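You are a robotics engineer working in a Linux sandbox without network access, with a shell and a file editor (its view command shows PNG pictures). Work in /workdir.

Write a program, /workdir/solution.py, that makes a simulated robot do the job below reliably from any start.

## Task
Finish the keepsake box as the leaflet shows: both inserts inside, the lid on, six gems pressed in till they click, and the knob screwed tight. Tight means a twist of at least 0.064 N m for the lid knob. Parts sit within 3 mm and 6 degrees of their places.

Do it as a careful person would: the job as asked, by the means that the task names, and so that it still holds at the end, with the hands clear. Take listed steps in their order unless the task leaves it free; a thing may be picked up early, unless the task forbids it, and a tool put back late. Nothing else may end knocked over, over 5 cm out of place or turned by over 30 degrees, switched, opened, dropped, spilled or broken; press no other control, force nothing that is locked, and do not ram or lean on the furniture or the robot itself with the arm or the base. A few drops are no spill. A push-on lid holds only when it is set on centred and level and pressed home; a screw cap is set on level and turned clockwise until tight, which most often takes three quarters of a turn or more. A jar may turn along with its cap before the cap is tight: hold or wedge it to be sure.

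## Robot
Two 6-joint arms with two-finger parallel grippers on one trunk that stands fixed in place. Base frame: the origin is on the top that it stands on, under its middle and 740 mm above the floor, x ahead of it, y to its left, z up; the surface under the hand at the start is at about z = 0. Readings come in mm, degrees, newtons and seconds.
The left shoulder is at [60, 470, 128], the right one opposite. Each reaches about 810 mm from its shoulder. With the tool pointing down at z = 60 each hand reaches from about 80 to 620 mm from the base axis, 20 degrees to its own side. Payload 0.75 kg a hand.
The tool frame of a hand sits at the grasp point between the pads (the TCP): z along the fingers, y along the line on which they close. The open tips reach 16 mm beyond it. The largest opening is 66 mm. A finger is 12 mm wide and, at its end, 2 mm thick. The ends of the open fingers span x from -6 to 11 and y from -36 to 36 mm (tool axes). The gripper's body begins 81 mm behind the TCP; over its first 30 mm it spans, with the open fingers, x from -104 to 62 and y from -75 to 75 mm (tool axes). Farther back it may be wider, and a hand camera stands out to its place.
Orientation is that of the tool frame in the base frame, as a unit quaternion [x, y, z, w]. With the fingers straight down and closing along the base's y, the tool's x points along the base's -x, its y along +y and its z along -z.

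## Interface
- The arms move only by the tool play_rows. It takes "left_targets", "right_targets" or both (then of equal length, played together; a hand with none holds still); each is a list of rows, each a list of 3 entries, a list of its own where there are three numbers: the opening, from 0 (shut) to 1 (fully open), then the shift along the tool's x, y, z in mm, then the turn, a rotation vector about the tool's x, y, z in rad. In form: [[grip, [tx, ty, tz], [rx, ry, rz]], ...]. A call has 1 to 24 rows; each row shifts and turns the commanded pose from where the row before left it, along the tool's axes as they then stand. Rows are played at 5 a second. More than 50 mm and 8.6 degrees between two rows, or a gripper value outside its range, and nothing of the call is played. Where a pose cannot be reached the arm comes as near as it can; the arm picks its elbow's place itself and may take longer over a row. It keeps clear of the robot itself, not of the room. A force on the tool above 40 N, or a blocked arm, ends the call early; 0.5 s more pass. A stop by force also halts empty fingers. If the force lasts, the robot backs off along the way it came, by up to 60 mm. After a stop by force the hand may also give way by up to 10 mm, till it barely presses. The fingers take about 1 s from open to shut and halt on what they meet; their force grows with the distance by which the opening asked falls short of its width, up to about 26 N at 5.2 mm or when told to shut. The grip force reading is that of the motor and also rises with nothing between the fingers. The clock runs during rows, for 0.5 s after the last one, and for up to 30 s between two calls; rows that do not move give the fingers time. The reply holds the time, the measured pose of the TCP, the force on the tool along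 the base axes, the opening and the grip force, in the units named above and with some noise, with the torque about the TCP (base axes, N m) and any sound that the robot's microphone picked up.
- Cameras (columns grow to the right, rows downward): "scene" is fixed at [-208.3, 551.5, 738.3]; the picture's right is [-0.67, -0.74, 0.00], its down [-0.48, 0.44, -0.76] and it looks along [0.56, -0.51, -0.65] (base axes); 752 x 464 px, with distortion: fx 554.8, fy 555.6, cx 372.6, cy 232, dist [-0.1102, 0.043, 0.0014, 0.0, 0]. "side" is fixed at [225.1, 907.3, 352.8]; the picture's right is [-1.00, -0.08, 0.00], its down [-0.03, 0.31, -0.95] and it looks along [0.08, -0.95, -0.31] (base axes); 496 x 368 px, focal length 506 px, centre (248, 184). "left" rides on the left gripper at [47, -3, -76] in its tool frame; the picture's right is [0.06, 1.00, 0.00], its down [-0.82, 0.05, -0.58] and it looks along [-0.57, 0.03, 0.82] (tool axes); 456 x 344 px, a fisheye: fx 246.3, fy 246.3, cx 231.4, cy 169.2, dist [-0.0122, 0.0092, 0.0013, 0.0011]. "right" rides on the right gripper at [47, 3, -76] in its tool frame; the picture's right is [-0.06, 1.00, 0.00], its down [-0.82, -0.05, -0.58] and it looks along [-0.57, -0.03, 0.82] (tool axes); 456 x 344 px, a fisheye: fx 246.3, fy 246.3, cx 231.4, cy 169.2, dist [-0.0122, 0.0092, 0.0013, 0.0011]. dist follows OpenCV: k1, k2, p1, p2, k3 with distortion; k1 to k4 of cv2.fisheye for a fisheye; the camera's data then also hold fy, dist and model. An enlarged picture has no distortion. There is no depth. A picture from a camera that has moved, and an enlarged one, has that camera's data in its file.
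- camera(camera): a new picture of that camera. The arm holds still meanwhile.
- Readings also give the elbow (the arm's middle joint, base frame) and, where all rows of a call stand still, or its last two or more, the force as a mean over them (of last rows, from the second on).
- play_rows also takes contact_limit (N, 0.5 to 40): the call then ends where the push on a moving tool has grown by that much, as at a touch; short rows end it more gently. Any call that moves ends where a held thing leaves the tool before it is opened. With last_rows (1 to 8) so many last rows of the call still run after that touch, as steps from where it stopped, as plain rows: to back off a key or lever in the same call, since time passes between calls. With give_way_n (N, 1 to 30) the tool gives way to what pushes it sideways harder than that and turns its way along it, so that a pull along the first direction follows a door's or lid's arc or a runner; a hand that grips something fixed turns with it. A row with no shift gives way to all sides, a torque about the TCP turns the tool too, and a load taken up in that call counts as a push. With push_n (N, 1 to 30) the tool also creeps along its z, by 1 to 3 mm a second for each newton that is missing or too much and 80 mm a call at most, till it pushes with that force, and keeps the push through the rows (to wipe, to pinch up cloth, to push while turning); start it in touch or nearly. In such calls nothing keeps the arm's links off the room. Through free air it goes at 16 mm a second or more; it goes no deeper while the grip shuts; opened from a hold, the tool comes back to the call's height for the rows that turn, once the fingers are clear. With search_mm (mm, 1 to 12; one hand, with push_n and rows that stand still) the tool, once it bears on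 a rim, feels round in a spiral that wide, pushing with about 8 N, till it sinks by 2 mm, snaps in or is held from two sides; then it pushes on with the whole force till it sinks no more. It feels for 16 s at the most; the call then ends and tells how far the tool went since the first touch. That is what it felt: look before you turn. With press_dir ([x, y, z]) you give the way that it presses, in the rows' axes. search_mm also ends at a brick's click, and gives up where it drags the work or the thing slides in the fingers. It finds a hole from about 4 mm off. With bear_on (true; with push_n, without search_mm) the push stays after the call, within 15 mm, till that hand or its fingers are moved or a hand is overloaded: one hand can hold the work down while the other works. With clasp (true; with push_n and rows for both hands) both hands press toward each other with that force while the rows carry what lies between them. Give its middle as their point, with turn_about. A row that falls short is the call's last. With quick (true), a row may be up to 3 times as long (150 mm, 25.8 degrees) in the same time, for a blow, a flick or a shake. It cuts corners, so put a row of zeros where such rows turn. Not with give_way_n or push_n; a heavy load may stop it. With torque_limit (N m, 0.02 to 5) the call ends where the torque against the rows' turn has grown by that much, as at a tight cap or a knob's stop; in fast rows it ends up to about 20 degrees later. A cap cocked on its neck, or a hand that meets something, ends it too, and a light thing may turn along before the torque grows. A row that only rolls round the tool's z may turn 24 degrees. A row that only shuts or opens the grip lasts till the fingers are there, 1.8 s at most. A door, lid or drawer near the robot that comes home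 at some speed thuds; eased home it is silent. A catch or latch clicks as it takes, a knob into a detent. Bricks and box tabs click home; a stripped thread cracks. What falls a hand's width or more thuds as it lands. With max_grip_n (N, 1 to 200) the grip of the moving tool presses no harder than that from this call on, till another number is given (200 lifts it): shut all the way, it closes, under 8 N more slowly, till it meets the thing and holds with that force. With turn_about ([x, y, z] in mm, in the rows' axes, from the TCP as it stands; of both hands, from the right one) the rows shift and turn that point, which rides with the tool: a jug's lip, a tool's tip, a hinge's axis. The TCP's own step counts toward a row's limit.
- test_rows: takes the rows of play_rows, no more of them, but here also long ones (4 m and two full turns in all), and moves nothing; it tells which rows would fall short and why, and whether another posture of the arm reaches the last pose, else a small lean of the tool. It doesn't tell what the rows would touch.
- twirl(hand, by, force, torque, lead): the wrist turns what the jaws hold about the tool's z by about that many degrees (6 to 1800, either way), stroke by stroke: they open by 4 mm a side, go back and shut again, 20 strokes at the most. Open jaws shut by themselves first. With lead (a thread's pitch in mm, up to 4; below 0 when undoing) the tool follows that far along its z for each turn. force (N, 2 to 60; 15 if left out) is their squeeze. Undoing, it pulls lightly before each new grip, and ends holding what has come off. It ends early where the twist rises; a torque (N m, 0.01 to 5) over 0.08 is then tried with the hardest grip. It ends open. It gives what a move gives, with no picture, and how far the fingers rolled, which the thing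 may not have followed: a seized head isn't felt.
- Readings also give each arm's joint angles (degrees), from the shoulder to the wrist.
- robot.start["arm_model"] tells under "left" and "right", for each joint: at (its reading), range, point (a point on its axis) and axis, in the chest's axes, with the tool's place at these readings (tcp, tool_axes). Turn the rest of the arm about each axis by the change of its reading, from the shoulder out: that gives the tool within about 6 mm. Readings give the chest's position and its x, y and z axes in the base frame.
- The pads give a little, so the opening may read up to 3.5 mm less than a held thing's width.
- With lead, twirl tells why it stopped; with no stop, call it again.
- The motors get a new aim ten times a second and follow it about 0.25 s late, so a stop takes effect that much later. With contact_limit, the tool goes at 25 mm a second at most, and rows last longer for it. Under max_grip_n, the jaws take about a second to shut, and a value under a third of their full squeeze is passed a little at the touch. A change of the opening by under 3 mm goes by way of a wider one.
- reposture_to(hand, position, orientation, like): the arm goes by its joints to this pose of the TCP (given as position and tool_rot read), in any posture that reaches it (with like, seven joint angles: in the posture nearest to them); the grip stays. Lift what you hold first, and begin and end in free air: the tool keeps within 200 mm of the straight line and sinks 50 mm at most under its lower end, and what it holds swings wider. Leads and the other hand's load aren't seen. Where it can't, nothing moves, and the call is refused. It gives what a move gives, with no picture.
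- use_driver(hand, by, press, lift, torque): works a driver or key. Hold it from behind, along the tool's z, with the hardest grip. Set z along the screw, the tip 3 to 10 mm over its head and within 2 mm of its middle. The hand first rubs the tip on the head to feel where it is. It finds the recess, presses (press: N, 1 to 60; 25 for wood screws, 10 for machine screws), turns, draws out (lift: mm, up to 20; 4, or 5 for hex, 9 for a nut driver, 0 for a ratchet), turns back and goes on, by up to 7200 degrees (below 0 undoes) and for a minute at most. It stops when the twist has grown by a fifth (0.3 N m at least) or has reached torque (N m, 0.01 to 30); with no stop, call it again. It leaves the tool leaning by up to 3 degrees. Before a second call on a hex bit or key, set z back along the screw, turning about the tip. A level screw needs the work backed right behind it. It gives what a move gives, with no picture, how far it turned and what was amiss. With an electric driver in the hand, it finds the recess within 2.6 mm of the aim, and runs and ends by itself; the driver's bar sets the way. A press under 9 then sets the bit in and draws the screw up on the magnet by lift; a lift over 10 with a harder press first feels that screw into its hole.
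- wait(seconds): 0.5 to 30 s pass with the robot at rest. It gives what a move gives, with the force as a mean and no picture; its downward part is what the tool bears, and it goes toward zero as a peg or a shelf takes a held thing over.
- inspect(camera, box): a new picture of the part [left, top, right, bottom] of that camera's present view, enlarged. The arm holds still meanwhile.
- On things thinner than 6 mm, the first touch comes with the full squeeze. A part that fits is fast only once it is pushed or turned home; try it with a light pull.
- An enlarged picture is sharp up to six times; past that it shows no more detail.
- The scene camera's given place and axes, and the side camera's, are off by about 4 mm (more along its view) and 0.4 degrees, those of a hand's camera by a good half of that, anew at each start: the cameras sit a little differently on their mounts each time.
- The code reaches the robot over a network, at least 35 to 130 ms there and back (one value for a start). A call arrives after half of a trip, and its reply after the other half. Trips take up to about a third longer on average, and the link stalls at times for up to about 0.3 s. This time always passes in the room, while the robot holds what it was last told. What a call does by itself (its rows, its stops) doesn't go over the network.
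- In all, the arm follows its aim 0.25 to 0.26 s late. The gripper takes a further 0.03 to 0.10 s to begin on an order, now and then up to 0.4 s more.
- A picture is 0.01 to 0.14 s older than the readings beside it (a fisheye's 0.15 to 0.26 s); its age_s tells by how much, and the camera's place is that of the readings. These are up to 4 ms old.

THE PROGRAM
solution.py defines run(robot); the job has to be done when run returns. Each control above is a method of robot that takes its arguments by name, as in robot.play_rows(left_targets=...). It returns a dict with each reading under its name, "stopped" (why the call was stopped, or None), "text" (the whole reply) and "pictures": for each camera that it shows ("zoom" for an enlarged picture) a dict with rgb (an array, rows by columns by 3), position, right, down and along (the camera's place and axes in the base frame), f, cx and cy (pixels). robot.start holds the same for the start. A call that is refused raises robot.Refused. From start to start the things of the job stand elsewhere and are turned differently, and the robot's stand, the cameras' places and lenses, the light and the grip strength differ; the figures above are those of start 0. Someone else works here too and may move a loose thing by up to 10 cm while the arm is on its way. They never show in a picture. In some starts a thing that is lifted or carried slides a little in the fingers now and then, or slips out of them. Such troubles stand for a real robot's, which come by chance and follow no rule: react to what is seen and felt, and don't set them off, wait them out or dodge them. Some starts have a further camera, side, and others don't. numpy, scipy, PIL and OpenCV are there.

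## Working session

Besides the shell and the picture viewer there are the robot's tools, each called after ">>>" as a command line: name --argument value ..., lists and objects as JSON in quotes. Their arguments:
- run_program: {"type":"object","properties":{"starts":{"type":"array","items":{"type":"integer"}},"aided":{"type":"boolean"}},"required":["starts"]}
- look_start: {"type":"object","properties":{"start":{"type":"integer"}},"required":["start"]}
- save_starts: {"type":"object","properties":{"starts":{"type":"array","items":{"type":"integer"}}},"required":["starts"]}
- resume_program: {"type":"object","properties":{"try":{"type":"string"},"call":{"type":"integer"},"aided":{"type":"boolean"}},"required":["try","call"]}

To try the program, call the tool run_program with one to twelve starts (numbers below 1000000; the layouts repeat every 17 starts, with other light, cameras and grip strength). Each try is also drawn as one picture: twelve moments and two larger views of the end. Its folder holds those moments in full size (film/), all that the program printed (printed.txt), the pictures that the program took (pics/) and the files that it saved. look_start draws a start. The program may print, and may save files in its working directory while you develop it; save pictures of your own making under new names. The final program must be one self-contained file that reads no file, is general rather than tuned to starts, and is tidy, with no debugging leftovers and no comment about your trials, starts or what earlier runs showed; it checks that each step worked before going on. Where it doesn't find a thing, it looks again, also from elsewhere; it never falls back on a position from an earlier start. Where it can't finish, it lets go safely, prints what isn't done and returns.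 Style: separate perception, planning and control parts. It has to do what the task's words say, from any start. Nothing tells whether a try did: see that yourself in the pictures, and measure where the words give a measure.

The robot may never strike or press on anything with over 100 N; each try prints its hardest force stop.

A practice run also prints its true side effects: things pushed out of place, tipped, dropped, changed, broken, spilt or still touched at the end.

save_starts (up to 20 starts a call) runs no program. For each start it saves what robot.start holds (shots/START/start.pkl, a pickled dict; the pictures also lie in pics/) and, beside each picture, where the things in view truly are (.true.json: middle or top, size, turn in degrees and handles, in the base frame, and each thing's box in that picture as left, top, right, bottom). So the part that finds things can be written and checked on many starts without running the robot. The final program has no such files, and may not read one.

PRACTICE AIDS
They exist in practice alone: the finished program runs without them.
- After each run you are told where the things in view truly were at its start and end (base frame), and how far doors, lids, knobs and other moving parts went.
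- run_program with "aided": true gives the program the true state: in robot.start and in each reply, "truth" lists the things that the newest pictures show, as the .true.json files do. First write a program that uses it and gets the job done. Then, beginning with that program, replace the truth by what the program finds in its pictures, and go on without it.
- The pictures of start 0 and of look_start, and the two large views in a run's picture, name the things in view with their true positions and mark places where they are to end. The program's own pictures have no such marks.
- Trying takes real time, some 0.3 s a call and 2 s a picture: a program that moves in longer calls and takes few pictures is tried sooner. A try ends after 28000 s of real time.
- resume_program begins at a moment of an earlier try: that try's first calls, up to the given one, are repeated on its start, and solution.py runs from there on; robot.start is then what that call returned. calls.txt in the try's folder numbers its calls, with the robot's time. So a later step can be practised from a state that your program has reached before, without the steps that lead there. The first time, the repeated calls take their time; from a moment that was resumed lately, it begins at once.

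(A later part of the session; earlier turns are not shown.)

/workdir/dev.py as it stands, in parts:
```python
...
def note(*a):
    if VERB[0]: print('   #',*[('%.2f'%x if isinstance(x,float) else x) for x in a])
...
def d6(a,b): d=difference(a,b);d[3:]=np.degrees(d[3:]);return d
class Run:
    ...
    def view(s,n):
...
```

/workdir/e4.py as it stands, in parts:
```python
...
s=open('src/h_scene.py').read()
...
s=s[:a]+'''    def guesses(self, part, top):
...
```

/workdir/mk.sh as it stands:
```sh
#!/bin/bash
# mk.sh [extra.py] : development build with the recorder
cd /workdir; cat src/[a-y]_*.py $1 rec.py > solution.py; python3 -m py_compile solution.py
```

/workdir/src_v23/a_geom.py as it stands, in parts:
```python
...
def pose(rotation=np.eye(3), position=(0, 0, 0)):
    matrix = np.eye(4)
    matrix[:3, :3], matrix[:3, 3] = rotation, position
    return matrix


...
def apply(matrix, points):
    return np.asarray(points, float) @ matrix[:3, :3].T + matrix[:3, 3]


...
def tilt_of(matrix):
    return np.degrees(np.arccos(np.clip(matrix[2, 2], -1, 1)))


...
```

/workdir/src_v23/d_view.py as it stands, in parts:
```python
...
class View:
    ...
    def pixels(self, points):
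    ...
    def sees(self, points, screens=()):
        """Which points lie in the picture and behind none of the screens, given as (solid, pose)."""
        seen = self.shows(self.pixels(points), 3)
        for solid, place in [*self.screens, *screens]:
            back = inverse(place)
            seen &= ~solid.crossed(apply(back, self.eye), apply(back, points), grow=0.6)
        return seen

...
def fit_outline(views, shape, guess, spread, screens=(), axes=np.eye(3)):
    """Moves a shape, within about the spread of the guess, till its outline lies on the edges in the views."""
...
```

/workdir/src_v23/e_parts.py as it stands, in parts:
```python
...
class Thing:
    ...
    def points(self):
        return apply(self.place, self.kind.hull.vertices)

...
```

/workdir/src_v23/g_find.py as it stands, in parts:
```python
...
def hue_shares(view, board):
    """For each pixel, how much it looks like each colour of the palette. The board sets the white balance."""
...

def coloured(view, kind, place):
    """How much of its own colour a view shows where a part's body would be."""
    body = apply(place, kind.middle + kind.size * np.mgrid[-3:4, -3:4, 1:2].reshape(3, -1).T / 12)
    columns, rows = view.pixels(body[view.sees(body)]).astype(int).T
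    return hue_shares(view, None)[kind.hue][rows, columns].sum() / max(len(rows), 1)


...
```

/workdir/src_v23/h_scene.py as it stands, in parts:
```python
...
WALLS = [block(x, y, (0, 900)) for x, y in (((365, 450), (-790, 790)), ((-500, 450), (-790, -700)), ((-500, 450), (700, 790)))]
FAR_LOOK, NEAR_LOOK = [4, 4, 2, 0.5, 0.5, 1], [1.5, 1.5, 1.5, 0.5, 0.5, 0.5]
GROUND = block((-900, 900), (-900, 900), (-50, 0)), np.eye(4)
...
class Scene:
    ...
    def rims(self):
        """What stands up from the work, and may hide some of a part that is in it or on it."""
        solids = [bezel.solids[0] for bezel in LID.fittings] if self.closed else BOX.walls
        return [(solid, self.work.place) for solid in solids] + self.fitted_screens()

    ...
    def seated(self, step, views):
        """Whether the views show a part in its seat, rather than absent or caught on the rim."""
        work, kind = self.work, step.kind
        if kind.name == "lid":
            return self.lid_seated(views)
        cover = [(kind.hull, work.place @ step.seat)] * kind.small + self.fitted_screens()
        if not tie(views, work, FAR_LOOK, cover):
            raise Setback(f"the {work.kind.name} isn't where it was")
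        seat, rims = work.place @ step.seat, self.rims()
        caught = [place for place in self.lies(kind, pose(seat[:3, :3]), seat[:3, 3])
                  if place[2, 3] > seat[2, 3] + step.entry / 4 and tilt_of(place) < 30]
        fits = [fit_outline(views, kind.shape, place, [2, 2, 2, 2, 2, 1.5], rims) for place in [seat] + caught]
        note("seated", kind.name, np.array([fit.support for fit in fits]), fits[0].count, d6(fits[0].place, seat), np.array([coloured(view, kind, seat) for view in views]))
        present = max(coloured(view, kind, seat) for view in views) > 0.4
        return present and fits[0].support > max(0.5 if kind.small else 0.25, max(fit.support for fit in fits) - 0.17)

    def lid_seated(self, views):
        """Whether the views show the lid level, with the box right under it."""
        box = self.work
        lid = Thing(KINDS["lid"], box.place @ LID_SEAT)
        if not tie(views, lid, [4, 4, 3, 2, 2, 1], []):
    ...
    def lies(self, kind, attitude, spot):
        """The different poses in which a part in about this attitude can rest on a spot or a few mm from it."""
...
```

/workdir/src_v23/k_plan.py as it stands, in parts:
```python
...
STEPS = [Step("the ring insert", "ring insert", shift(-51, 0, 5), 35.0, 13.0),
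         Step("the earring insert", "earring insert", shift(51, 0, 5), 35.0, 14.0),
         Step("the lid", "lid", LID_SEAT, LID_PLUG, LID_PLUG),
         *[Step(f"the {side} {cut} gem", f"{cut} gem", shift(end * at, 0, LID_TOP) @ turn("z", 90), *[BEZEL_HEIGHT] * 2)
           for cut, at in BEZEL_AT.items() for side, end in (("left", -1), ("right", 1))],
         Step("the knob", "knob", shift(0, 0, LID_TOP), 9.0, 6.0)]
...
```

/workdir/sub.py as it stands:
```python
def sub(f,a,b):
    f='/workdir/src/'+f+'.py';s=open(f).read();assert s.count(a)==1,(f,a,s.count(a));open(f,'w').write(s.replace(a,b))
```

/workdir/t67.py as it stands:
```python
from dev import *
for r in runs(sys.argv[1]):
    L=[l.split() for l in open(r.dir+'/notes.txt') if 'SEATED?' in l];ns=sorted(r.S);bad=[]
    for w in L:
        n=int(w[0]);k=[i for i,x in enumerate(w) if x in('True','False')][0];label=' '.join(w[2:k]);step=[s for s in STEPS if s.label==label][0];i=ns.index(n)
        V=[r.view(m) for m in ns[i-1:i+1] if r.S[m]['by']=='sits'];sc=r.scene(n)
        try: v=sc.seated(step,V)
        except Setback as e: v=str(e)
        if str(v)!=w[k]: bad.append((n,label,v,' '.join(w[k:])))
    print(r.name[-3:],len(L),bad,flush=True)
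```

View /workdir/v/a.png

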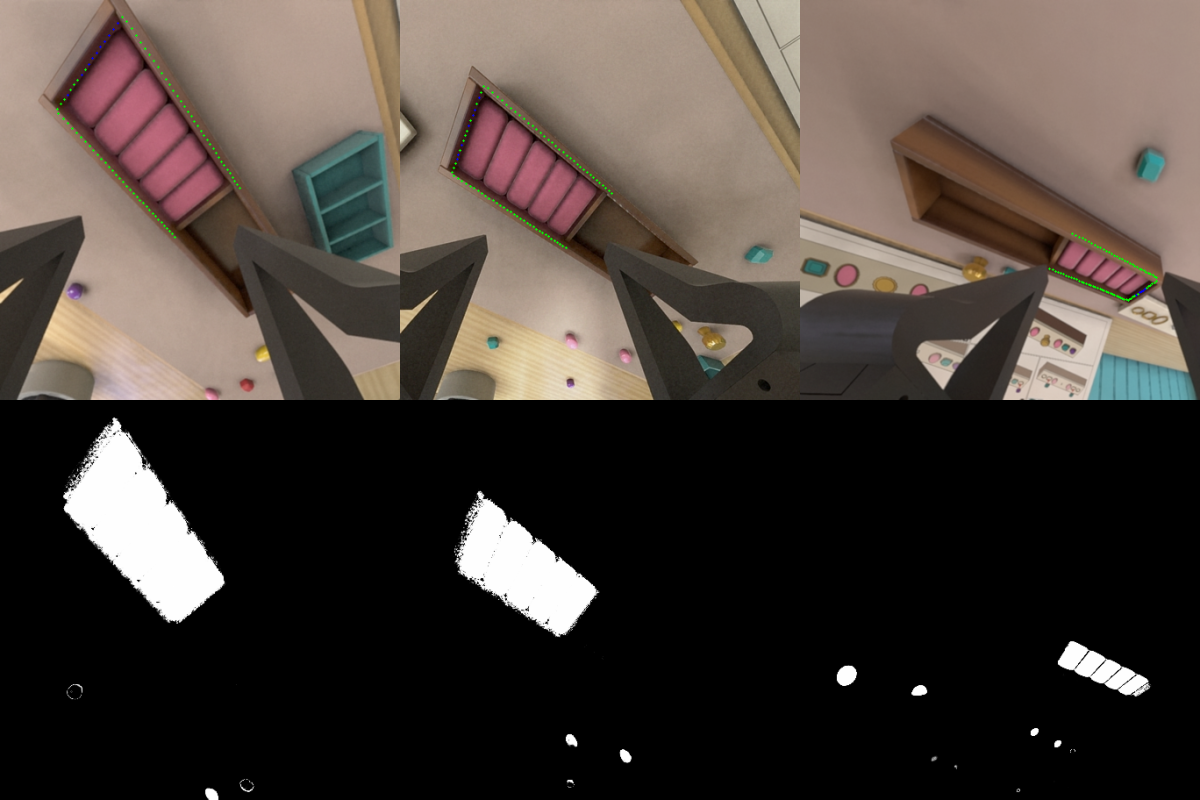

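```bash
cd /workdir && export OMP_NUM_THREADS=1 && cat > t85.py <<'E'
from t84 import *
res=[]
for i,good,V,w,b,l in D:
    step=[s for s in STEPS if s.label==l][0];row=[]
    for z in (28,30,33):
      P=apply(w@step.seat,[(x,y,z) for x in range(-45,46,3) for y in(-26.5,26.5)]);x=[]
      for v in V:
        col,rw=v.pixels(P[v.sees(P)]).astype(int).T;x.append(hue_shares(v,None)[step.kind.hue][rw,col].sum()/max(len(rw),1))
      row.append(max(x))
    res.append((i,good,l=='the ring insert',*row))
res=np.array(res)
for k in (0,1):
    G=res[(res[:,1]==1)&(res[:,2]==k)];print('good',k,len(G));print(np.sort(G[:,3:],axis=0)[-3:])
    print(res[(res[:,1]==0)&(res[:,2]==k)][:,[0,3,4,5]].T)
E
python3 t85.py
```

```text
good 0 32
[[0. 0. 0.]
 [0. 0. 0.]
 [0. 0. 0.]]
[[ 94.    97.    98.    99.   100.   111.   128.   130.  ]
 [  0.     0.27   0.32   0.3    0.39   0.44   0.34   0.  ]
 [  0.     0.22   0.29   0.25   0.32   0.46   0.34   0.  ]
 [  0.     0.17   0.21   0.17   0.21   0.45   0.31   0.  ]]
good 1 41
[[0.01 0.01 0.  ]
 [0.02 0.01 0.  ]
 [0.03 0.04 0.02]]
[[108.   109.   114.   115.   116.   117.   118.   119.   120.   121.   122.   123.   124.   125.  ]
 [  0.92   0.5    0.19   0.48   0.48   0.48   0.48   0.48   0.5    0.5    0.5    0.5    0.5    0.5 ]
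 [  0.9    0.5    0.21   0.42   0.45   0.49   0.44   0.45   0.5    0.5    0.49   0.5    0.49   0.48]
 [  0.72   0.5    0.16   0.39   0.41   0.46   0.39   0.4    0.48   0.46   0.43   0.47   0.45   0.45]]
```

```bash
cd /workdir && export OMP_NUM_THREADS=1 && grep -n "coloured" src/*.py | grep -v "note(" | cut -c1-140; python3 - <<'E'
from sub import sub
sub('g_find','''def coloured(view, kind, place):
    """How much of its own colour a view shows where a part's body would be."""
    body = apply(place, kind.middle + kind.size * np.mgrid[-3:4, -3:4, 1:2].reshape(3, -1).T / 12)
    columns, rows = view.pixels(body[view.sees(body)]).astype(int).T
    return hue_shares(view, None)[kind.hue][rows, columns].sum() / max(len(rows), 1)
''','''def coloured(views, hue, points):
    """The share of the points that have this colour, in the view in which it is largest."""
    pixels = [view.pixels(points[view.sees(points)]).astype(int) for view in views]
    return max(hue_shares(view, None)[hue][at[:, 1], at[:, 0]].sum() / max(len(at), 1) for view, at in zip(views, pixels))
''')
sub('h_scene','''        seat, rims = work.place @ step.seat, self.rims()
        caught = [place for place in self.lies(kind, pose(seat[:3, :3]), seat[:3, 3])
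                  if place[2, 3] > seat[2, 3] + step.entry / 4 and tilt_of(place) < 30]
        fits = [fit_outline(views, kind.shape, place, [2, 2, 2, 2, 2, 1.5], rims) for place in [seat] + caught]
        note("seated", kind.name, np.array([fit.support for fit in fits]), fits[0].count, d6(fits[0].place, seat), np.array([coloured(view, kind, seat) for view in views]))
        present = max(coloured(view, kind, seat) for view in views) > 0.4
        return present and fits[0].support > max(0.5 if kind.small else 0.25, max(fit.support for fit in fits) - 0.17)
''','''        seat, rims = work.place @ step.seat, self.rims()
        body = kind.middle + kind.size * np.mgrid[-3:4, -3:4, 1:2].reshape(3, -1).T / 12
        if coloured(views, kind.hue, apply(seat, body)) < 0.4:
            return False
        caught = [place for place in self.lies(kind, pose(seat[:3, :3]), seat[:3, 3])
                  if kind.small and place[2, 3] > seat[2, 3] + step.entry / 4 and tilt_of(place) < 30]
        supports = [fit_outline(views, kind.shape, place, [2, 2, 2, 2, 2, 1.5], rims).support for place in [seat] + caught]
        note("seated", kind.name, np.array(supports), coloured(views, kind.hue, apply(seat, BARE_WALL)))
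        if kind.small:
            return supports[0] > max(0.5, max(supports) - 0.17)
        return supports[0] > kind.least_clear - 0.23 and coloured(views, kind.hue, apply(seat, BARE_WALL)) < 0.12
''')
sub('h_scene','''FAR_LOOK, NEAR_LOOK =''','''# Points in the box's long walls, in a seated insert's frame, which only an insert that stands proud covers
BARE_WALL = np.array([(x, y, 29.0) for x in range(-45, 46, 3) for y in (-26.5, 26.5)])
FAR_LOOK, NEAR_LOOK =''')
E
./mk.sh; cat t78.py; for k in 021 022 023; do python3 t67.py $k | grep -v "\[\]"; done
```

```text
src/g_find.py:35:def coloured(view, kind, place):
src/h_scene.py:133:        present = max(coloured(view, kind, seat) for view in views) > 0.4
from dev import *
import time
for name,n in [('022_start119',109),('022_start119',242),('022_start120',114),('022_start121',141),('022_start122',105),('022_start124',109),('022_start126',155),('022_start129',343),('022_start131',179),('020_start101',171)]:
    r=Run(name);sc=r.scene(n);step=[x for x in STEPS if x not in sc.fitted][0]
    T=r.truth(n,step.kind.name);part=min([p for p in sc.loose if p.kind is step.kind],key=lambda p:min(np.linalg.norm(p.middle[:2]-t['centre'][:2]) for t in T))
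    t0=time.time();fits=sc.guesses(part,r.view(n));f=fits[-1];part.place=f.place
    arms=arms_at(r,n);sit=arms,part,step,sc,sc.screens(part);t1=time.time()
    plan=plan_fitting(*sit) or plan_shifting(*sit)
    print(name,step.label,'%.2f'%f.support,round(tilt_of(f.place)),part.middle.round(),'t %.1f %.1f'%(t1-t0,time.time()-t1),end=' ')
    if plan: print('PLAN',plan.arm.side,plan.grasp.lean,plan.final,plan.place[:3,3].round())
    else:
        arm,tool,way=plan_drag(arms,part,sc,sc.screens(part));print('DRAG',arm.side,apply(tool,TIPS[:3,3]).round(),way.round())
129 17 [(149, 'the earring insert', np.False_, 'True [321.0, 35.0, 25.0] 180 90.00')]
131 15 [(247, 'the earring insert', np.False_, 'True [317.0, 42.0, 39.0] 10 -91.00')]
120 2 [(101, 'the ring insert', np.False_, 'True [366.0, 145.0, 60.0] 0 91.00')]
126 10 [(157, 'the earring insert', np.False_, 'True [321.0, 34.0, 42.0] 23 89.00')]
129 8 [(109, 'the earring insert', np.False_, 'True [322.0, 44.0, 37.0] 42 -89.00')]
```

>>> run_program --starts '[136,137,138,139,141,142,143,144,145,147]' --aided true

```text
start 136: the program ran to its end; ended at 1664 s after 674 calls; force stops 0; side effects: none; picture: runs/024_start136/film.png
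truly, at the start (base frame, mm): ring insert middle [264.0, 269.0, 20.0], turned -128.0 degrees; earring insert middle [213.0, -136.0, 19.0], turned 92.0 degrees; keepsake box lid middle [393.0, 331.0, 20.0], turned 109.0 degrees; oval gem middle [527.0, -204.0, 6.0], turned -135.0 degrees; oval gem middle [295.0, -22.0, 14.0], turned 38.0 degrees; square gem middle [210.0, -290.0, 14.0], turned -93.0 degrees; square gem middle [474.0, -224.0, 14.0], turned -24.0 degrees; round gem middle [229.0, 3.0, 14.0], turned -153.0 degrees; round gem middle [330.0, -104.0, 14.0], turned -132.0 degrees; lid knob middle [334.0, -393.0, 14.0], turned -29.0 degrees; keepsake box middle [370.0, 37.0, 28.0], turned -90.0 degrees; yellow oval gem middle [320.0, -173.0, 14.0], turned -70.0 degrees; keepsake box project board middle [350.0, 37.0, 4.0], turned -90.0 degrees; red square gem middle [265.0, -228.0, 14.0], turned -70.0 degrees; keepsake box leaflet middle [600.0, 37.0, 133.0], turned -90.0 degrees
truly, at the end (base frame, mm): ring insert middle [358.0, 92.0, 26.0], turned -90.0 degrees; earring insert middle [360.0, -10.0, 25.0], turned 90.0 degrees; keepsake box lid middle [359.0, 42.0, 54.0], turned 90.0 degrees; oval gem middle [359.0, 6.0, 64.0], turned 89.0 degrees; oval gem middle [359.0, 78.0, 64.0], turned 90.0 degrees; square gem middle [359.0, -20.0, 64.0], turned -89.0 degrees; square gem middle [359.0, 104.0, 64.0], turned 90.0 degrees; round gem middle [359.0, 129.0, 64.0], turned -153.0 degrees; round gem middle [359.0, -45.0, 64.0], turned -120.0 degrees; lid knob middle [359.0, 42.0, 71.0], turned -48.0 degrees; red square gem middle [265.0, -228.0, 14.0], turned -70.0 degrees; pink t-shirt middle [326.0, 576.0, 32.0], its own corners (two of the hem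, then the upper outer ends) [[241.0, 562.0, 2.0], [318.0, 580.0, 1.0], [374.0, 478.0, 1.0], [269.0, 650.0, 1.0]], the middle of its top edge [416.0, 549.0, 2.0], 20% lying open; yellow oval gem middle [320.0, -173.0, 14.0], turned -70.0 degrees; keepsake box middle [359.0, 42.0, 28.0], turned -90.0 degrees; keepsake box project board middle [350.0, 37.0, 4.0], turned -90.0 degrees
The keepsake box is finished.

start 137: the program ran to its end; ended at 1422 s after 574 calls; force stops 0; side effects: none; picture: runs/024_start137/film.png
truly, at the start (base frame, mm): ring insert middle [278.0, 351.0, 20.0], turned 105.0 degrees; earring insert middle [167.0, -109.0, 16.0], turned 33.0 degrees; keepsake box lid middle [499.0, 360.0, 20.0], turned -1.0 degrees; oval gem middle [435.0, 14.0, 14.0], turned -30.0 degrees; oval gem middle [465.0, -88.0, 14.0], turned -12.0 degrees; square gem middle [294.0, -3.0, 14.0], turned 54.0 degrees; square gem middle [348.0, -74.0, 14.0], turned 145.0 degrees; round gem middle [239.0, 81.0, 14.0], turned 105.0 degrees; round gem middle [484.0, -263.0, 14.0], turned 2.0 degrees; lid knob middle [227.0, -10.0, 22.0], turned -21.0 degrees; yellow oval gem middle [320.0, -123.0, 14.0], turned -70.0 degrees; red square gem middle [265.0, -178.0, 14.0], turned -70.0 degrees; keepsake box middle [370.0, 87.0, 28.0], turned -90.0 degrees; keepsake box project board middle [350.0, 87.0, 4.0], turned -90.0 degrees; keepsake box leaflet middle [600.0, 87.0, 133.0], turned -90.0 degrees
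truly, at the end (base frame, mm): ring insert middle [370.0, 134.0, 26.0], turned 90.0 degrees; earring insert middle [370.0, 31.0, 25.0], turned -90.0 degrees; keepsake box lid middle [370.0, 82.0, 54.0], turned -90.0 degrees; oval gem middle [370.0, 118.0, 64.0], turned -91.0 degrees; oval gem middle [369.0, 46.0, 64.0], turned 88.0 degrees; square gem middle [370.0, 144.0, 64.0], turned 0.0 degrees; square gem middle [369.0, 20.0, 64.0], turned 89.0 degrees; round gem middle [370.0, 169.0, 64.0], turned 103.0 degrees; round gem middle [369.0, -5.0, 64.0], turned -119.0 degrees; lid knob middle [370.0, 82.0, 71.0], turned -3.0 degrees; red square gem middle [265.0, -178.0, 14.0], turned -70.0 degrees; pink t-shirt middle [326.0, 627.0, 32.0], its own corners (two of the hem, then the upper outer ends) [[240.0, 612.0, 2.0], [317.0, 631.0, 1.0], [374.0, 528.0, 1.0], [269.0, 700.0, 1.0]], the middle of its top edge [415.0, 599.0, 2.0], 20% lying open; yellow oval gem middle [320.0, -123.0, 14.0], turned -70.0 degrees; keepsake box project board middle [350.0, 87.0, 4.0], turned -90.0 degrees; keepsake box middle [370.0, 82.0, 28.0], turned -90.0 degrees
The keepsake box is finished.

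start 138: the program ran to its end; ended at 1355 s after 566 calls; force stops 0; side effects: none; picture: runs/024_start138/film.png
truly, at the start (base frame, mm): ring insert middle [224.0, 361.0, 20.0], turned 116.0 degrees; earring insert middle [186.0, -42.0, 19.0], turned 149.0 degrees; keepsake box lid middle [356.0, 384.0, 20.0], turned -74.0 degrees; oval gem middle [207.0, 269.0, 14.0], turned -180.0 degrees; oval gem middle [281.0, -292.0, 6.0], turned -41.0 degrees; square gem middle [96.0, -134.0, 6.0], turned 106.0 degrees; square gem middle [431.0, -258.0, 14.0], turned 49.0 degrees; round gem middle [421.0, 181.0, 14.0], turned 112.0 degrees; round gem middle [460.0, -185.0, 6.0], turned -171.0 degrees; lid knob middle [110.0, 87.0, 14.0], turned 93.0 degrees; keepsake box middle [320.0, 87.0, 28.0], turned -90.0 degrees; keepsake box project board middle [300.0, 87.0, 4.0], turned -90.0 degrees; yellow oval gem middle [270.0, -123.0, 14.0], turned -70.0 degrees; keepsake box leaflet middle [555.0, 90.0, 133.0], turned -91.0 degrees; red square gem middle [215.0, -178.0, 14.0], turned -70.0 degrees
truly, at the end (base frame, mm): ring insert middle [319.0, 139.0, 26.0], turned 89.0 degrees; earring insert middle [319.0, 35.0, 25.0], turned -90.0 degrees; keepsake box lid middle [319.0, 88.0, 54.0], turned -91.0 degrees; oval gem middle [319.0, 124.0, 64.0], turned -92.0 degrees; oval gem middle [318.0, 52.0, 64.0], turned 86.0 degrees; square gem middle [320.0, 150.0, 64.0], turned -1.0 degrees; square gem middle [318.0, 26.0, 64.0], turned -91.0 degrees; round gem middle [320.0, 175.0, 64.0], turned 88.0 degrees; round gem middle [317.0, 1.0, 64.0], turned -99.0 degrees; lid knob middle [319.0, 88.0, 71.0], turned 108.0 degrees; pink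 t-shirt middle [276.0, 627.0, 32.0], its own corners (two of the hem, then the upper outer ends) [[190.0, 612.0, 2.0], [267.0, 631.0, 1.0], [324.0, 528.0, 1.0], [219.0, 700.0, 1.0]], the middle of its top edge [365.0, 599.0, 2.0], 20% lying open; red square gem middle [215.0, -178.0, 14.0], turned -70.0 degrees; yellow oval gem middle [270.0, -123.0, 14.0], turned -70.0 degrees; keepsake box middle [319.0, 87.0, 28.0], turned -91.0 degrees; keepsake box project board middle [300.0, 87.0, 4.0], turned -90.0 degrees
The keepsake box is finished.

start 139: the program ran to its end; ended at 1442 s after 601 calls; force stops 0; side effects: none; picture: runs/024_start139/film.png
truly, at the start (base frame, mm): ring insert middle [218.0, 71.0, 20.0], turned 63.0 degrees; earring insert middle [264.0, -305.0, 19.0], turned 12.0 degrees; keepsake box lid middle [261.0, 245.0, 20.0], turned -23.0 degrees; oval gem middle [240.0, -166.0, 14.0], turned -29.0 degrees; oval gem middle [221.0, -71.0, 14.0], turned 149.0 degrees; square gem middle [145.0, 21.0, 6.0], turned 132.0 degrees; square gem middle [442.0, -145.0, 14.0], turned -155.0 degrees; round gem middle [115.0, -157.0, 6.0], turned -147.0 degrees; round gem middle [490.0, -276.0, 14.0], turned -92.0 degrees; lid knob middle [342.0, -220.0, 22.0], turned 117.0 degrees; yellow oval gem middle [320.0, -173.0, 14.0], turned -70.0 degrees; red square gem middle [265.0, -228.0, 14.0], turned -70.0 degrees; keepsake box middle [370.0, 37.0, 28.0], turned -90.0 degrees; keepsake box project board middle [350.0, 37.0, 4.0], turned -90.0 degrees; keepsake box leaflet middle [609.0, 1.0, 133.0], turned -90.0 degrees
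truly, at the end (base frame, mm): ring insert middle [362.0, 90.0, 26.0], turned 92.0 degrees; earring insert middle [367.0, -14.0, 25.0], turned 92.0 degrees; keepsake box lid middle [365.0, 38.0, 54.0], turned -88.0 degrees; oval gem middle [366.0, 2.0, 64.0], turned 90.0 degrees; oval gem middle [363.0, 74.0, 64.0], turned 92.0 degrees; square gem middle [363.0, 100.0, 64.0], turned 92.0 degrees; square gem middle [367.0, -24.0, 64.0], turned -87.0 degrees; round gem middle [362.0, 125.0, 64.0], turned 124.0 degrees; round gem middle [368.0, -49.0, 64.0], turned -43.0 degrees; lid knob middle [365.0, 38.0, 71.0], turned 174.0 degrees; red square gem middle [265.0, -228.0, 14.0], turned -70.0 degrees; pink t-shirt middle [326.0, 577.0, 32.0], its own corners (two of the hem, then the upper outer ends) [[240.0, 562.0, 2.0], [318.0, 581.0, 1.0], [374.0, 478.0, 1.0], [269.0, 650.0, 1.0]], the middle of its top edge [415.0, 549.0, 2.0], 20% lying open; yellow oval gem middle [320.0, -173.0, 14.0], turned -70.0 degrees; keepsake box middle [365.0, 38.0, 28.0], turned -88.0 degrees; keepsake box project board middle [350.0, 37.0, 4.0], turned -90.0 degrees
Fitting the ring insert: the ring insert isn't where it was.
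The keepsake box is finished.

start 141: the program ran to its end; ended at 1742 s after 695 calls; force stops 0; side effects: none; picture: runs/024_start141/film.png
truly, at the start (base frame, mm): ring insert middle [226.0, 63.0, 20.0], turned -74.0 degrees; earring insert middle [428.0, -386.0, 16.0], turned -2.0 degrees; keepsake box lid middle [433.0, 272.0, 20.0], turned 93.0 degrees; oval gem middle [275.0, -133.0, 14.0], turned -15.0 degrees; oval gem middle [243.0, -347.0, 14.0], turned -30.0 degrees; square gem middle [131.0, -57.0, 6.0], turned -3.0 degrees; square gem middle [432.0, 8.0, 14.0], turned 10.0 degrees; round gem middle [510.0, -293.0, 6.0], turned 135.0 degrees; round gem middle [556.0, -279.0, 6.0], turned 110.0 degrees; lid knob middle [417.0, -452.0, 14.0], turned -130.0 degrees; yellow oval gem middle [320.0, -223.0, 14.0], turned -70.0 degrees; keepsake box middle [370.0, -13.0, 28.0], turned -90.0 degrees; red square gem middle [265.0, -278.0, 14.0], turned -70.0 degrees; keepsake box project board middle [350.0, -13.0, 4.0], turned -90.0 degrees; keepsake box leaflet middle [602.0, 12.0, 133.0], turned -90.0 degrees
truly, at the end (base frame, mm): ring insert middle [370.0, 38.0, 26.0], turned -91.0 degrees; earring insert middle [369.0, -65.0, 25.0], turned 89.0 degrees; keepsake box lid middle [369.0, -14.0, 54.0], turned -91.0 degrees; oval gem middle [370.0, 22.0, 64.0], turned 90.0 degrees; oval gem middle [369.0, -50.0, 64.0], turned -90.0 degrees; square gem middle [369.0, -76.0, 64.0], turned 0.0 degrees; square gem middle [370.0, 48.0, 64.0], turned -91.0 degrees; round gem middle [371.0, 73.0, 64.0], turned -92.0 degrees; round gem middle [368.0, -101.0, 64.0], turned 168.0 degrees; lid knob middle [369.0, -14.0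, 71.0], turned -76.0 degrees; red square gem middle [265.0, -278.0, 14.0], turned -70.0 degrees; pink t-shirt middle [326.0, 526.0, 32.0], its own corners (two of the hem, then the upper outer ends) [[241.0, 512.0, 2.0], [318.0, 530.0, 1.0], [374.0, 428.0, 1.0], [269.0, 600.0, 1.0]], the middle of its top edge [416.0, 499.0, 2.0], 20% lying open; yellow oval gem middle [320.0, -223.0, 14.0], turned -70.0 degrees
Fitting the left oval gem: the oval gem isn't where it was.
Fitting the left round gem: the round gem slipped out of the fingers.
Fitting the right round gem: no loose round gem is in sight.
The keepsake box is finished.

start 142: the program ran to its end; ended at 1515 s after 619 calls; force stops 0; side effects: none; picture: runs/024_start142/film.png
truly, at the start (base frame, mm): ring insert middle [166.0, 253.0, 20.0], turned 70.0 degrees; earring insert middle [391.0, -307.0, 19.0], turned -73.0 degrees; keepsake box lid middle [316.0, 310.0, 20.0], turned 116.0 degrees; oval gem middle [140.0, 91.0, 8.0], turned -105.0 degrees; oval gem middle [99.0, -198.0, 6.0], turned 47.0 degrees; square gem middle [245.0, -359.0, 6.0], turned -11.0 degrees; square gem middle [333.0, -208.0, 14.0], turned -147.0 degrees; round gem middle [316.0, -103.0, 14.0], turned -60.0 degrees; round gem middle [218.0, -298.0, 14.0], turned 164.0 degrees; lid knob middle [167.0, -88.0, 22.0], turned 82.0 degrees; keepsake box middle [320.0, 37.0, 28.0], turned -90.0 degrees; yellow oval gem middle [270.0, -173.0, 14.0], turned -70.0 degrees; keepsake box project board middle [300.0, 37.0, 4.0], turned -90.0 degrees; red square gem middle [215.0, -228.0, 14.0], turned -70.0 degrees; keepsake box leaflet middle [553.0, 124.0, 133.0], turned -90.0 degrees
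truly, at the end (base frame, mm): ring insert middle [316.0, 89.0, 26.0], turned 89.0 degrees; earring insert middle [315.0, -14.0, 25.0], turned -91.0 degrees; keepsake box lid middle [316.0, 38.0, 54.0], turned 89.0 degrees; oval gem middle [317.0, 74.0, 64.0], turned -91.0 degrees; oval gem middle [316.0, 2.0, 64.0], turned -90.0 degrees; square gem middle [315.0, -24.0, 64.0], turned 90.0 degrees; square gem middle [317.0, 100.0, 64.0], turned 179.0 degrees; round gem middle [318.0, 125.0, 64.0], turned -149.0 degrees; round gem middle [315.0, -49.0, 64.0], turned -167.0 degrees; lid knob middle [316.0, 38.0, 71.0], turned 98.0 degrees; pink t-shirt middle [276.0, 577.0, 32.0], its own corners (two of the hem, then the upper outer ends) [[190.0, 562.0, 2.0], [268.0, 581.0, 1.0], [324.0, 478.0, 1.0], [219.0, 650.0, 1.0]], the middle of its top edge [365.0, 549.0, 2.0], 20% lying open; red square gem middle [215.0, -228.0, 14.0], turned -70.0 degrees; yellow oval gem middle [270.0, -173.0, 14.0], turned -70.0 degrees; keepsake box middle [316.0, 38.0, 28.0], turned -91.0 degrees; keepsake box project board middle [300.0, 37.0, 4.0], turned -90.0 degrees; keepsake box leaflet middle [553.0, 124.0, 133.0], turned -90.0 degrees
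The keepsake box is finished.

start 143: the program ran to its end; ended at 2043 s after 821 calls; force stops 0; side effects: none; picture: runs/024_start143/film.png
truly, at the start (base frame, mm): ring insert middle [206.0, 394.0, 20.0], turned 38.0 degrees; earring insert middle [188.0, -282.0, 18.0], turned -139.0 degrees; keepsake box lid middle [354.0, 370.0, 20.0], turned -77.0 degrees; oval gem middle [155.0, 43.0, 14.0], turned 65.0 degrees; oval gem middle [247.0, -22.0, 14.0], turned -111.0 degrees; square gem middle [171.0, -202.0, 14.0], turned -30.0 degrees; square gem middle [197.0, 167.0, 14.0], turned 166.0 degrees; round gem middle [444.0, -251.0, 14.0], turned -178.0 degrees; round gem middle [254.0, 55.0, 14.0], turned 19.0 degrees; lid knob middle [344.0, -151.0, 22.0], turned -166.0 degrees; keepsake box middle [320.0, 87.0, 28.0], turned -90.0 degrees; keepsake box project board middle [300.0, 87.0, 4.0], turned -90.0 degrees; red square gem middle [215.0, -178.0, 14.0], turned -70.0 degrees; keepsake box leaflet middle [556.0, 90.0, 133.0], turned -89.0 degrees; yellow oval gem middle [270.0, -123.0, 14.0], turned -70.0 degrees; pink t-shirt middle [276.0, 626.0, 32.0], its own corners (two of the hem, then the upper outer ends) [[191.0, 612.0, 2.0], [268.0, 630.0, 1.0], [324.0, 528.0, 1.0], [219.0, 700.0, 1.0]], the middle of its top edge [366.0, 599.0, 2.0], 20% lying open
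truly, at the end (base frame, mm): ring insert middle [323.0, 140.0, 26.0], turned -90.0 degrees; earring insert middle [323.0, 36.0, 25.0], turned 90.0 degrees; keepsake box lid middle [322.0, 88.0, 54.0], turned -90.0 degrees; oval gem middle [322.0, 52.0, 64.0], turned 90.0 degrees; oval gem middle [322.0, 124.0, 64.0], turned -90.0 degrees; square gem middle [322.0, 26.0, 64.0], turned 2.0 degrees; square gem middle [322.0, 150.0, 64.0], turned -179.0 degrees; round gem middle [322.0, 1.0, 64.0], turned -139.0 degrees; round gem middle [322.0, 175.0, 64.0], turned -37.0 degrees; lid knob middle [322.0, 88.0, 71.0], turned -50.0 degrees; pink t-shirt middle [276.0, 626.0, 32.0], its own corners (two of the hem, then the upper outer ends) [[191.0, 612.0, 2.0], [268.0, 630.0, 1.0], [324.0, 528.0, 1.0], [219.0, 700.0, 1.0]], the middle of its top edge [366.0, 599.0, 2.0], 20% lying open; red square gem middle [215.0, -178.0, 14.0], turned -70.0 degrees; yellow oval gem middle [270.0, -123.0, 14.0], turned -70.0 degrees; keepsake box middle [322.0, 88.0, 28.0], turned -90.0 degrees; keepsake box project board middle [300.0, 87.0, 4.0], turned -90.0 degrees
Fitting the right round gem: the round gem isn't where it was.
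Fitting the knob: the knob slipped out of the fingers.
Fitting the knob: what was taken for the knob is something else, or lies upside down.
Fitting the knob: the knob isn't where it was.
Fitting the knob: the knob isn't where it was.
The keepsake box is finished.

start 144: the program ran to its end; ended at 1515 s after 622 calls; force stops 0; side effects: none; picture: runs/024_start144/film.png
truly, at the start (base frame, mm): ring insert middle [403.0, 74.0, 20.0], turned -110.0 degrees; earring insert middle [152.0, -50.0, 19.0], turned -86.0 degrees; keepsake box lid middle [234.0, 360.0, 20.0], turned -88.0 degrees; oval gem middle [354.0, -190.0, 14.0], turned -77.0 degrees; oval gem middle [351.0, -62.0, 14.0], turned -154.0 degrees; square gem middle [409.0, -250.0, 14.0], turned -13.0 degrees; square gem middle [197.0, 107.0, 14.0], turned -179.0 degrees; round gem middle [208.0, -258.0, 14.0], turned 72.0 degrees; round gem middle [351.0, -299.0, 6.0], turned -11.0 degrees; lid knob middle [409.0, -81.0, 22.0], turned 69.0 degrees; keepsake box middle [320.0, 87.0, 28.0], turned -90.0 degrees; keepsake box project board middle [300.0, 87.0, 4.0], turned -90.0 degrees; yellow oval gem middle [270.0, -123.0, 14.0], turned -70.0 degrees; keepsake box leaflet middle [553.0, 87.0, 133.0], turned -89.0 degrees; red square gem middle [215.0, -178.0, 14.0], turned -70.0 degrees
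truly, at the end (base frame, mm): ring insert middle [315.0, 143.0, 26.0], turned -93.0 degrees; earring insert middle [311.0, 39.0, 25.0], turned 87.0 degrees; keepsake box lid middle [313.0, 92.0, 54.0], turned -93.0 degrees; oval gem middle [311.0, 56.0, 64.0], turned -91.0 degrees; oval gem middle [315.0, 128.0, 64.0], turned -92.0 degrees; square gem middle [309.0, 30.0, 64.0], turned -93.0 degrees; square gem middle [316.0, 153.0, 64.0], turned 176.0 degrees; round gem middle [317.0, 178.0, 64.0], turned 9.0 degrees; round gem middle [308.0, 5.0, 64.0], turned 21.0 degrees; lid knob middle [313.0, 92.0, 71.0], turned 35.0 degrees; pink t-shirt middle [276.0, 626.0, 32.0], its own corners (two of the hem, then the upper outer ends) [[191.0, 612.0, 2.0], [268.0, 630.0, 1.0], [324.0, 528.0, 1.0], [219.0, 700.0, 1.0]], the middle of its top edge [366.0, 599.0, 2.0], 20% lying open; red square gem middle [215.0, -178.0, 14.0], turned -70.0 degrees; yellow oval gem middle [270.0, -123.0, 14.0], turned -70.0 degrees; keepsake box middle [313.0, 91.0, 28.0], turned -93.0 degrees; keepsake box project board middle [300.0, 87.0, 4.0], turned -90.0 degrees
The keepsake box is finished.

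start 145: the program ran to its end; ended at 2028 s after 818 calls; force stops 0; side effects: none; picture: runs/024_start145/film.png
truly, at the start (base frame, mm): ring insert middle [289.0, 309.0, 20.0], turned 59.0 degrees; earring insert middle [447.0, -366.0, 19.0], turned 90.0 degrees; keepsake box lid middle [402.0, 254.0, 20.0], turned 87.0 degrees; oval gem middle [268.0, -379.0, 12.0], turned 15.0 degrees; oval gem middle [268.0, -149.0, 14.0], turned -122.0 degrees; square gem middle [208.0, -247.0, 14.0], turned 27.0 degrees; square gem middle [531.0, -314.0, 6.0], turned -137.0 degrees; round gem middle [447.0, -43.0, 14.0], turned 52.0 degrees; round gem middle [153.0, -212.0, 6.0], turned 106.0 degrees; lid knob middle [313.0, -104.0, 22.0], turned 88.0 degrees; yellow oval gem middle [320.0, -223.0, 14.0], turned -70.0 degrees; red square gem middle [265.0, -278.0, 14.0], turned -70.0 degrees; keepsake box middle [370.0, -13.0, 28.0], turned -90.0 degrees; keepsake box project board middle [350.0, -13.0, 4.0], turned -90.0 degrees; keepsake box leaflet middle [605.0, -14.0, 133.0], turned -89.0 degrees
truly, at the end (base frame, mm): ring insert middle [369.0, 36.0, 26.0], turned 90.0 degrees; earring insert middle [369.0, -67.0, 25.0], turned 90.0 degrees; keepsake box lid middle [368.0, -14.0, 54.0], turned 90.0 degrees; oval gem middle [368.0, -50.0, 64.0], turned -91.0 degrees; oval gem middle [368.0, 22.0, 64.0], turned -91.0 degrees; square gem middle [368.0, 48.0, 64.0], turned 0.0 degrees; square gem middle [368.0, -76.0, 64.0], turned 0.0 degrees; round gem middle [368.0, 73.0, 64.0], turned 66.0 degrees; round gem middle [368.0, -101.0, 64.0], turned 109.0 degrees; lid knob middle [368.0, -14.0, 71.0], turned 149.0 degrees; red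 square gem middle [265.0, -278.0, 14.0], turned -70.0 degrees; pink t-shirt middle [326.0, 526.0, 32.0], its own corners (two of the hem, then the upper outer ends) [[241.0, 512.0, 2.0], [318.0, 530.0, 1.0], [374.0, 428.0, 1.0], [269.0, 600.0, 1.0]], the middle of its top edge [416.0, 499.0, 2.0], 20% lying open; yellow oval gem middle [320.0, -223.0, 14.0], turned -70.0 degrees
Fitting the lid: the lid isn't where it was.
Fitting the left oval gem: the oval gem slipped out of the fingers.
Fitting the left oval gem: the hand was stopped on its way.
The keepsake box is finished.

start 147: the program ran to its end; ended at 1746 s after 714 calls; force stops 0; side effects: none; picture: runs/024_start147/film.png
truly, at the start (base frame, mm): ring insert middle [278.0, 195.0, 20.0], turned -28.0 degrees; earring insert middle [289.0, -393.0, 19.0], turned 171.0 degrees; keepsake box lid middle [475.0, 248.0, 20.0], turned 177.0 degrees; oval gem middle [526.0, -394.0, 6.0], turned 155.0 degrees; oval gem middle [411.0, -211.0, 14.0], turned -35.0 degrees; square gem middle [219.0, -218.0, 14.0], turned -106.0 degrees; square gem middle [449.0, -45.0, 14.0], turned 26.0 degrees; round gem middle [332.0, -490.0, 6.0], turned -28.0 degrees; round gem middle [455.0, -208.0, 14.0], turned -33.0 degrees; lid knob middle [172.0, -231.0, 14.0], turned -162.0 degrees; keepsake box middle [370.0, -63.0, 28.0], turned -90.0 degrees; yellow oval gem middle [320.0, -273.0, 14.0], turned -70.0 degrees; keepsake box project board middle [350.0, -63.0, 4.0], turned -90.0 degrees; red square gem middle [265.0, -328.0, 14.0], turned -70.0 degrees; keepsake box leaflet middle [608.0, -48.0, 133.0], turned -89.0 degrees; pink t-shirt middle [326.0, 477.0, 32.0], its own corners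 (two of the hem, then the upper outer ends) [[240.0, 462.0, 2.0], [318.0, 481.0, 1.0], [374.0, 378.0, 1.0], [269.0, 550.0, 1.0]], the middle of its top edge [415.0, 449.0, 2.0], 20% lying open
truly, at the end (base frame, mm): ring insert middle [366.0, -2.0, 26.0], turned -89.0 degrees; earring insert middle [369.0, -106.0, 25.0], turned -89.0 degrees; keepsake box lid middle [367.0, -54.0, 54.0], turned 91.0 degrees; oval gem middle [368.0, -90.0, 64.0], turned -89.0 degrees; oval gem middle [367.0, -18.0, 64.0], turned 92.0 degrees; square gem middle [368.0, -116.0, 64.0], turned -90.0 degrees; square gem middle [366.0, 8.0, 64.0], turned -179.0 degrees; round gem middle [368.0, -141.0, 64.0], turned 50.0 degrees; round gem middle [366.0, 33.0, 64.0], turned -88.0 degrees; lid knob middle [367.0, -54.0, 71.0], turned -163.0 degrees; pink t-shirt middle [326.0, 477.0, 32.0], its own corners (two of the hem, then the upper outer ends) [[240.0, 462.0, 2.0], [318.0, 481.0, 1.0], [374.0, 378.0, 1.0], [269.0, 550.0, 1.0]], the middle of its top edge [415.0, 449.0, 2.0], 20% lying open; red square gem middle [265.0, -328.0, 14.0], turned -70.0 degrees; yellow oval gem middle [320.0, -273.0, 14.0], turned -70.0 degrees; keepsake box project board middle [350.0, -63.0, 4.0], turned -90.0 degrees; keepsake box middle [367.0, -54.0, 28.0], turned -89.0 degrees
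Fitting the right oval gem: the oval gem isn't in its seat.
The keepsake box is finished.
```

```bash
cd /workdir; cp -r src src_v24; cat t54.py; ls runs/024_start136 runs/024_start136/film; export OMP_NUM_THREADS=1; python3 t54.py 024 2>&1 | cut -c1-200 | head -30
```

```text
from dev import *
for r in runs(sys.argv[1]):
    last=None;o=[]
    for n in sorted(r.S):
        T=r.truth(n,'box')
        if not T: continue
        p=np.r_[T[0]['centre'][:2],T[0]['yaw']]
        if last is not None and np.abs(p-last[1]).max()>1.5: o.append('%d-%d f%d %s'%(last[0],n,len(r.S[last[0]]['fitted']),(p-last[1]).astype(int)))
        last=(n,p)
    print(r.name[-3:],*o)
    print('    slides:',*[' '.join(l.split())[:70]+';' for l in open(r.dir+'/notes.txt') if l.split()[1]=='fit' and r.S.get(int(l.split()[0]),{}).get('by')=='see_work' and r.S[int(l.split()[0])]['load'][0] in l and max(abs(float(x)) for x in l.replace('[',' ').split()[-6:-4] if x!=']')>2.0 and not l.rstrip().endswith(' ]')])
runs/024_start136:
calls.txt
film
film.png
log.pkl
notes.txt
pics
printed.txt
solution.py
state.pkl

runs/024_start136/film:
00_0s.png
01_46s.png
02_120s.png
03_172s.png
04_277s.png
05_390s.png
06_597s.png
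07_824s.png
08_1022s.png
09_1198s.png
10_1474s.png
11_1664s.png
136 44-67 f0 [-1  2  0] 90-105 f1 [-1 -5  0] 130-145 f2 [-7  7  1]
    slides:
137 95-117 f1 [ 0 -5  0]
    slides:
138 44-65 f0 [-1  3  0] 87-106 f1 [ 2 -5  0]
    slides:
139 79-97 f0 [-1  4  0] 119-137 f1 [-2 -4  0] 163-177 f2 [-3  0  2]
    slides:
141 45-66 f0 [0 4 0] 90-107 f1 [ 0 -4  0] 645-670 f9 [-1 -2  0]
    slides:
142 41-58 f0 [0 4 0] 85-105 f1 [-2 -5  0]
    slides:
143 45-64 f0 [0 5 0] 89-110 f1 [ 1 -6  0]
    slides:
144 45-62 f0 [0 4 0] 85-99 f1 [ 0 -4  0]
    slides:
145 44-64 f0 [0 5 0] 89-112 f1 [-1 -6  0]
    slides:
147 45-62 f0 [-4 12  1] 89-108 f1 [ 0 -4  0]
    slides:
```

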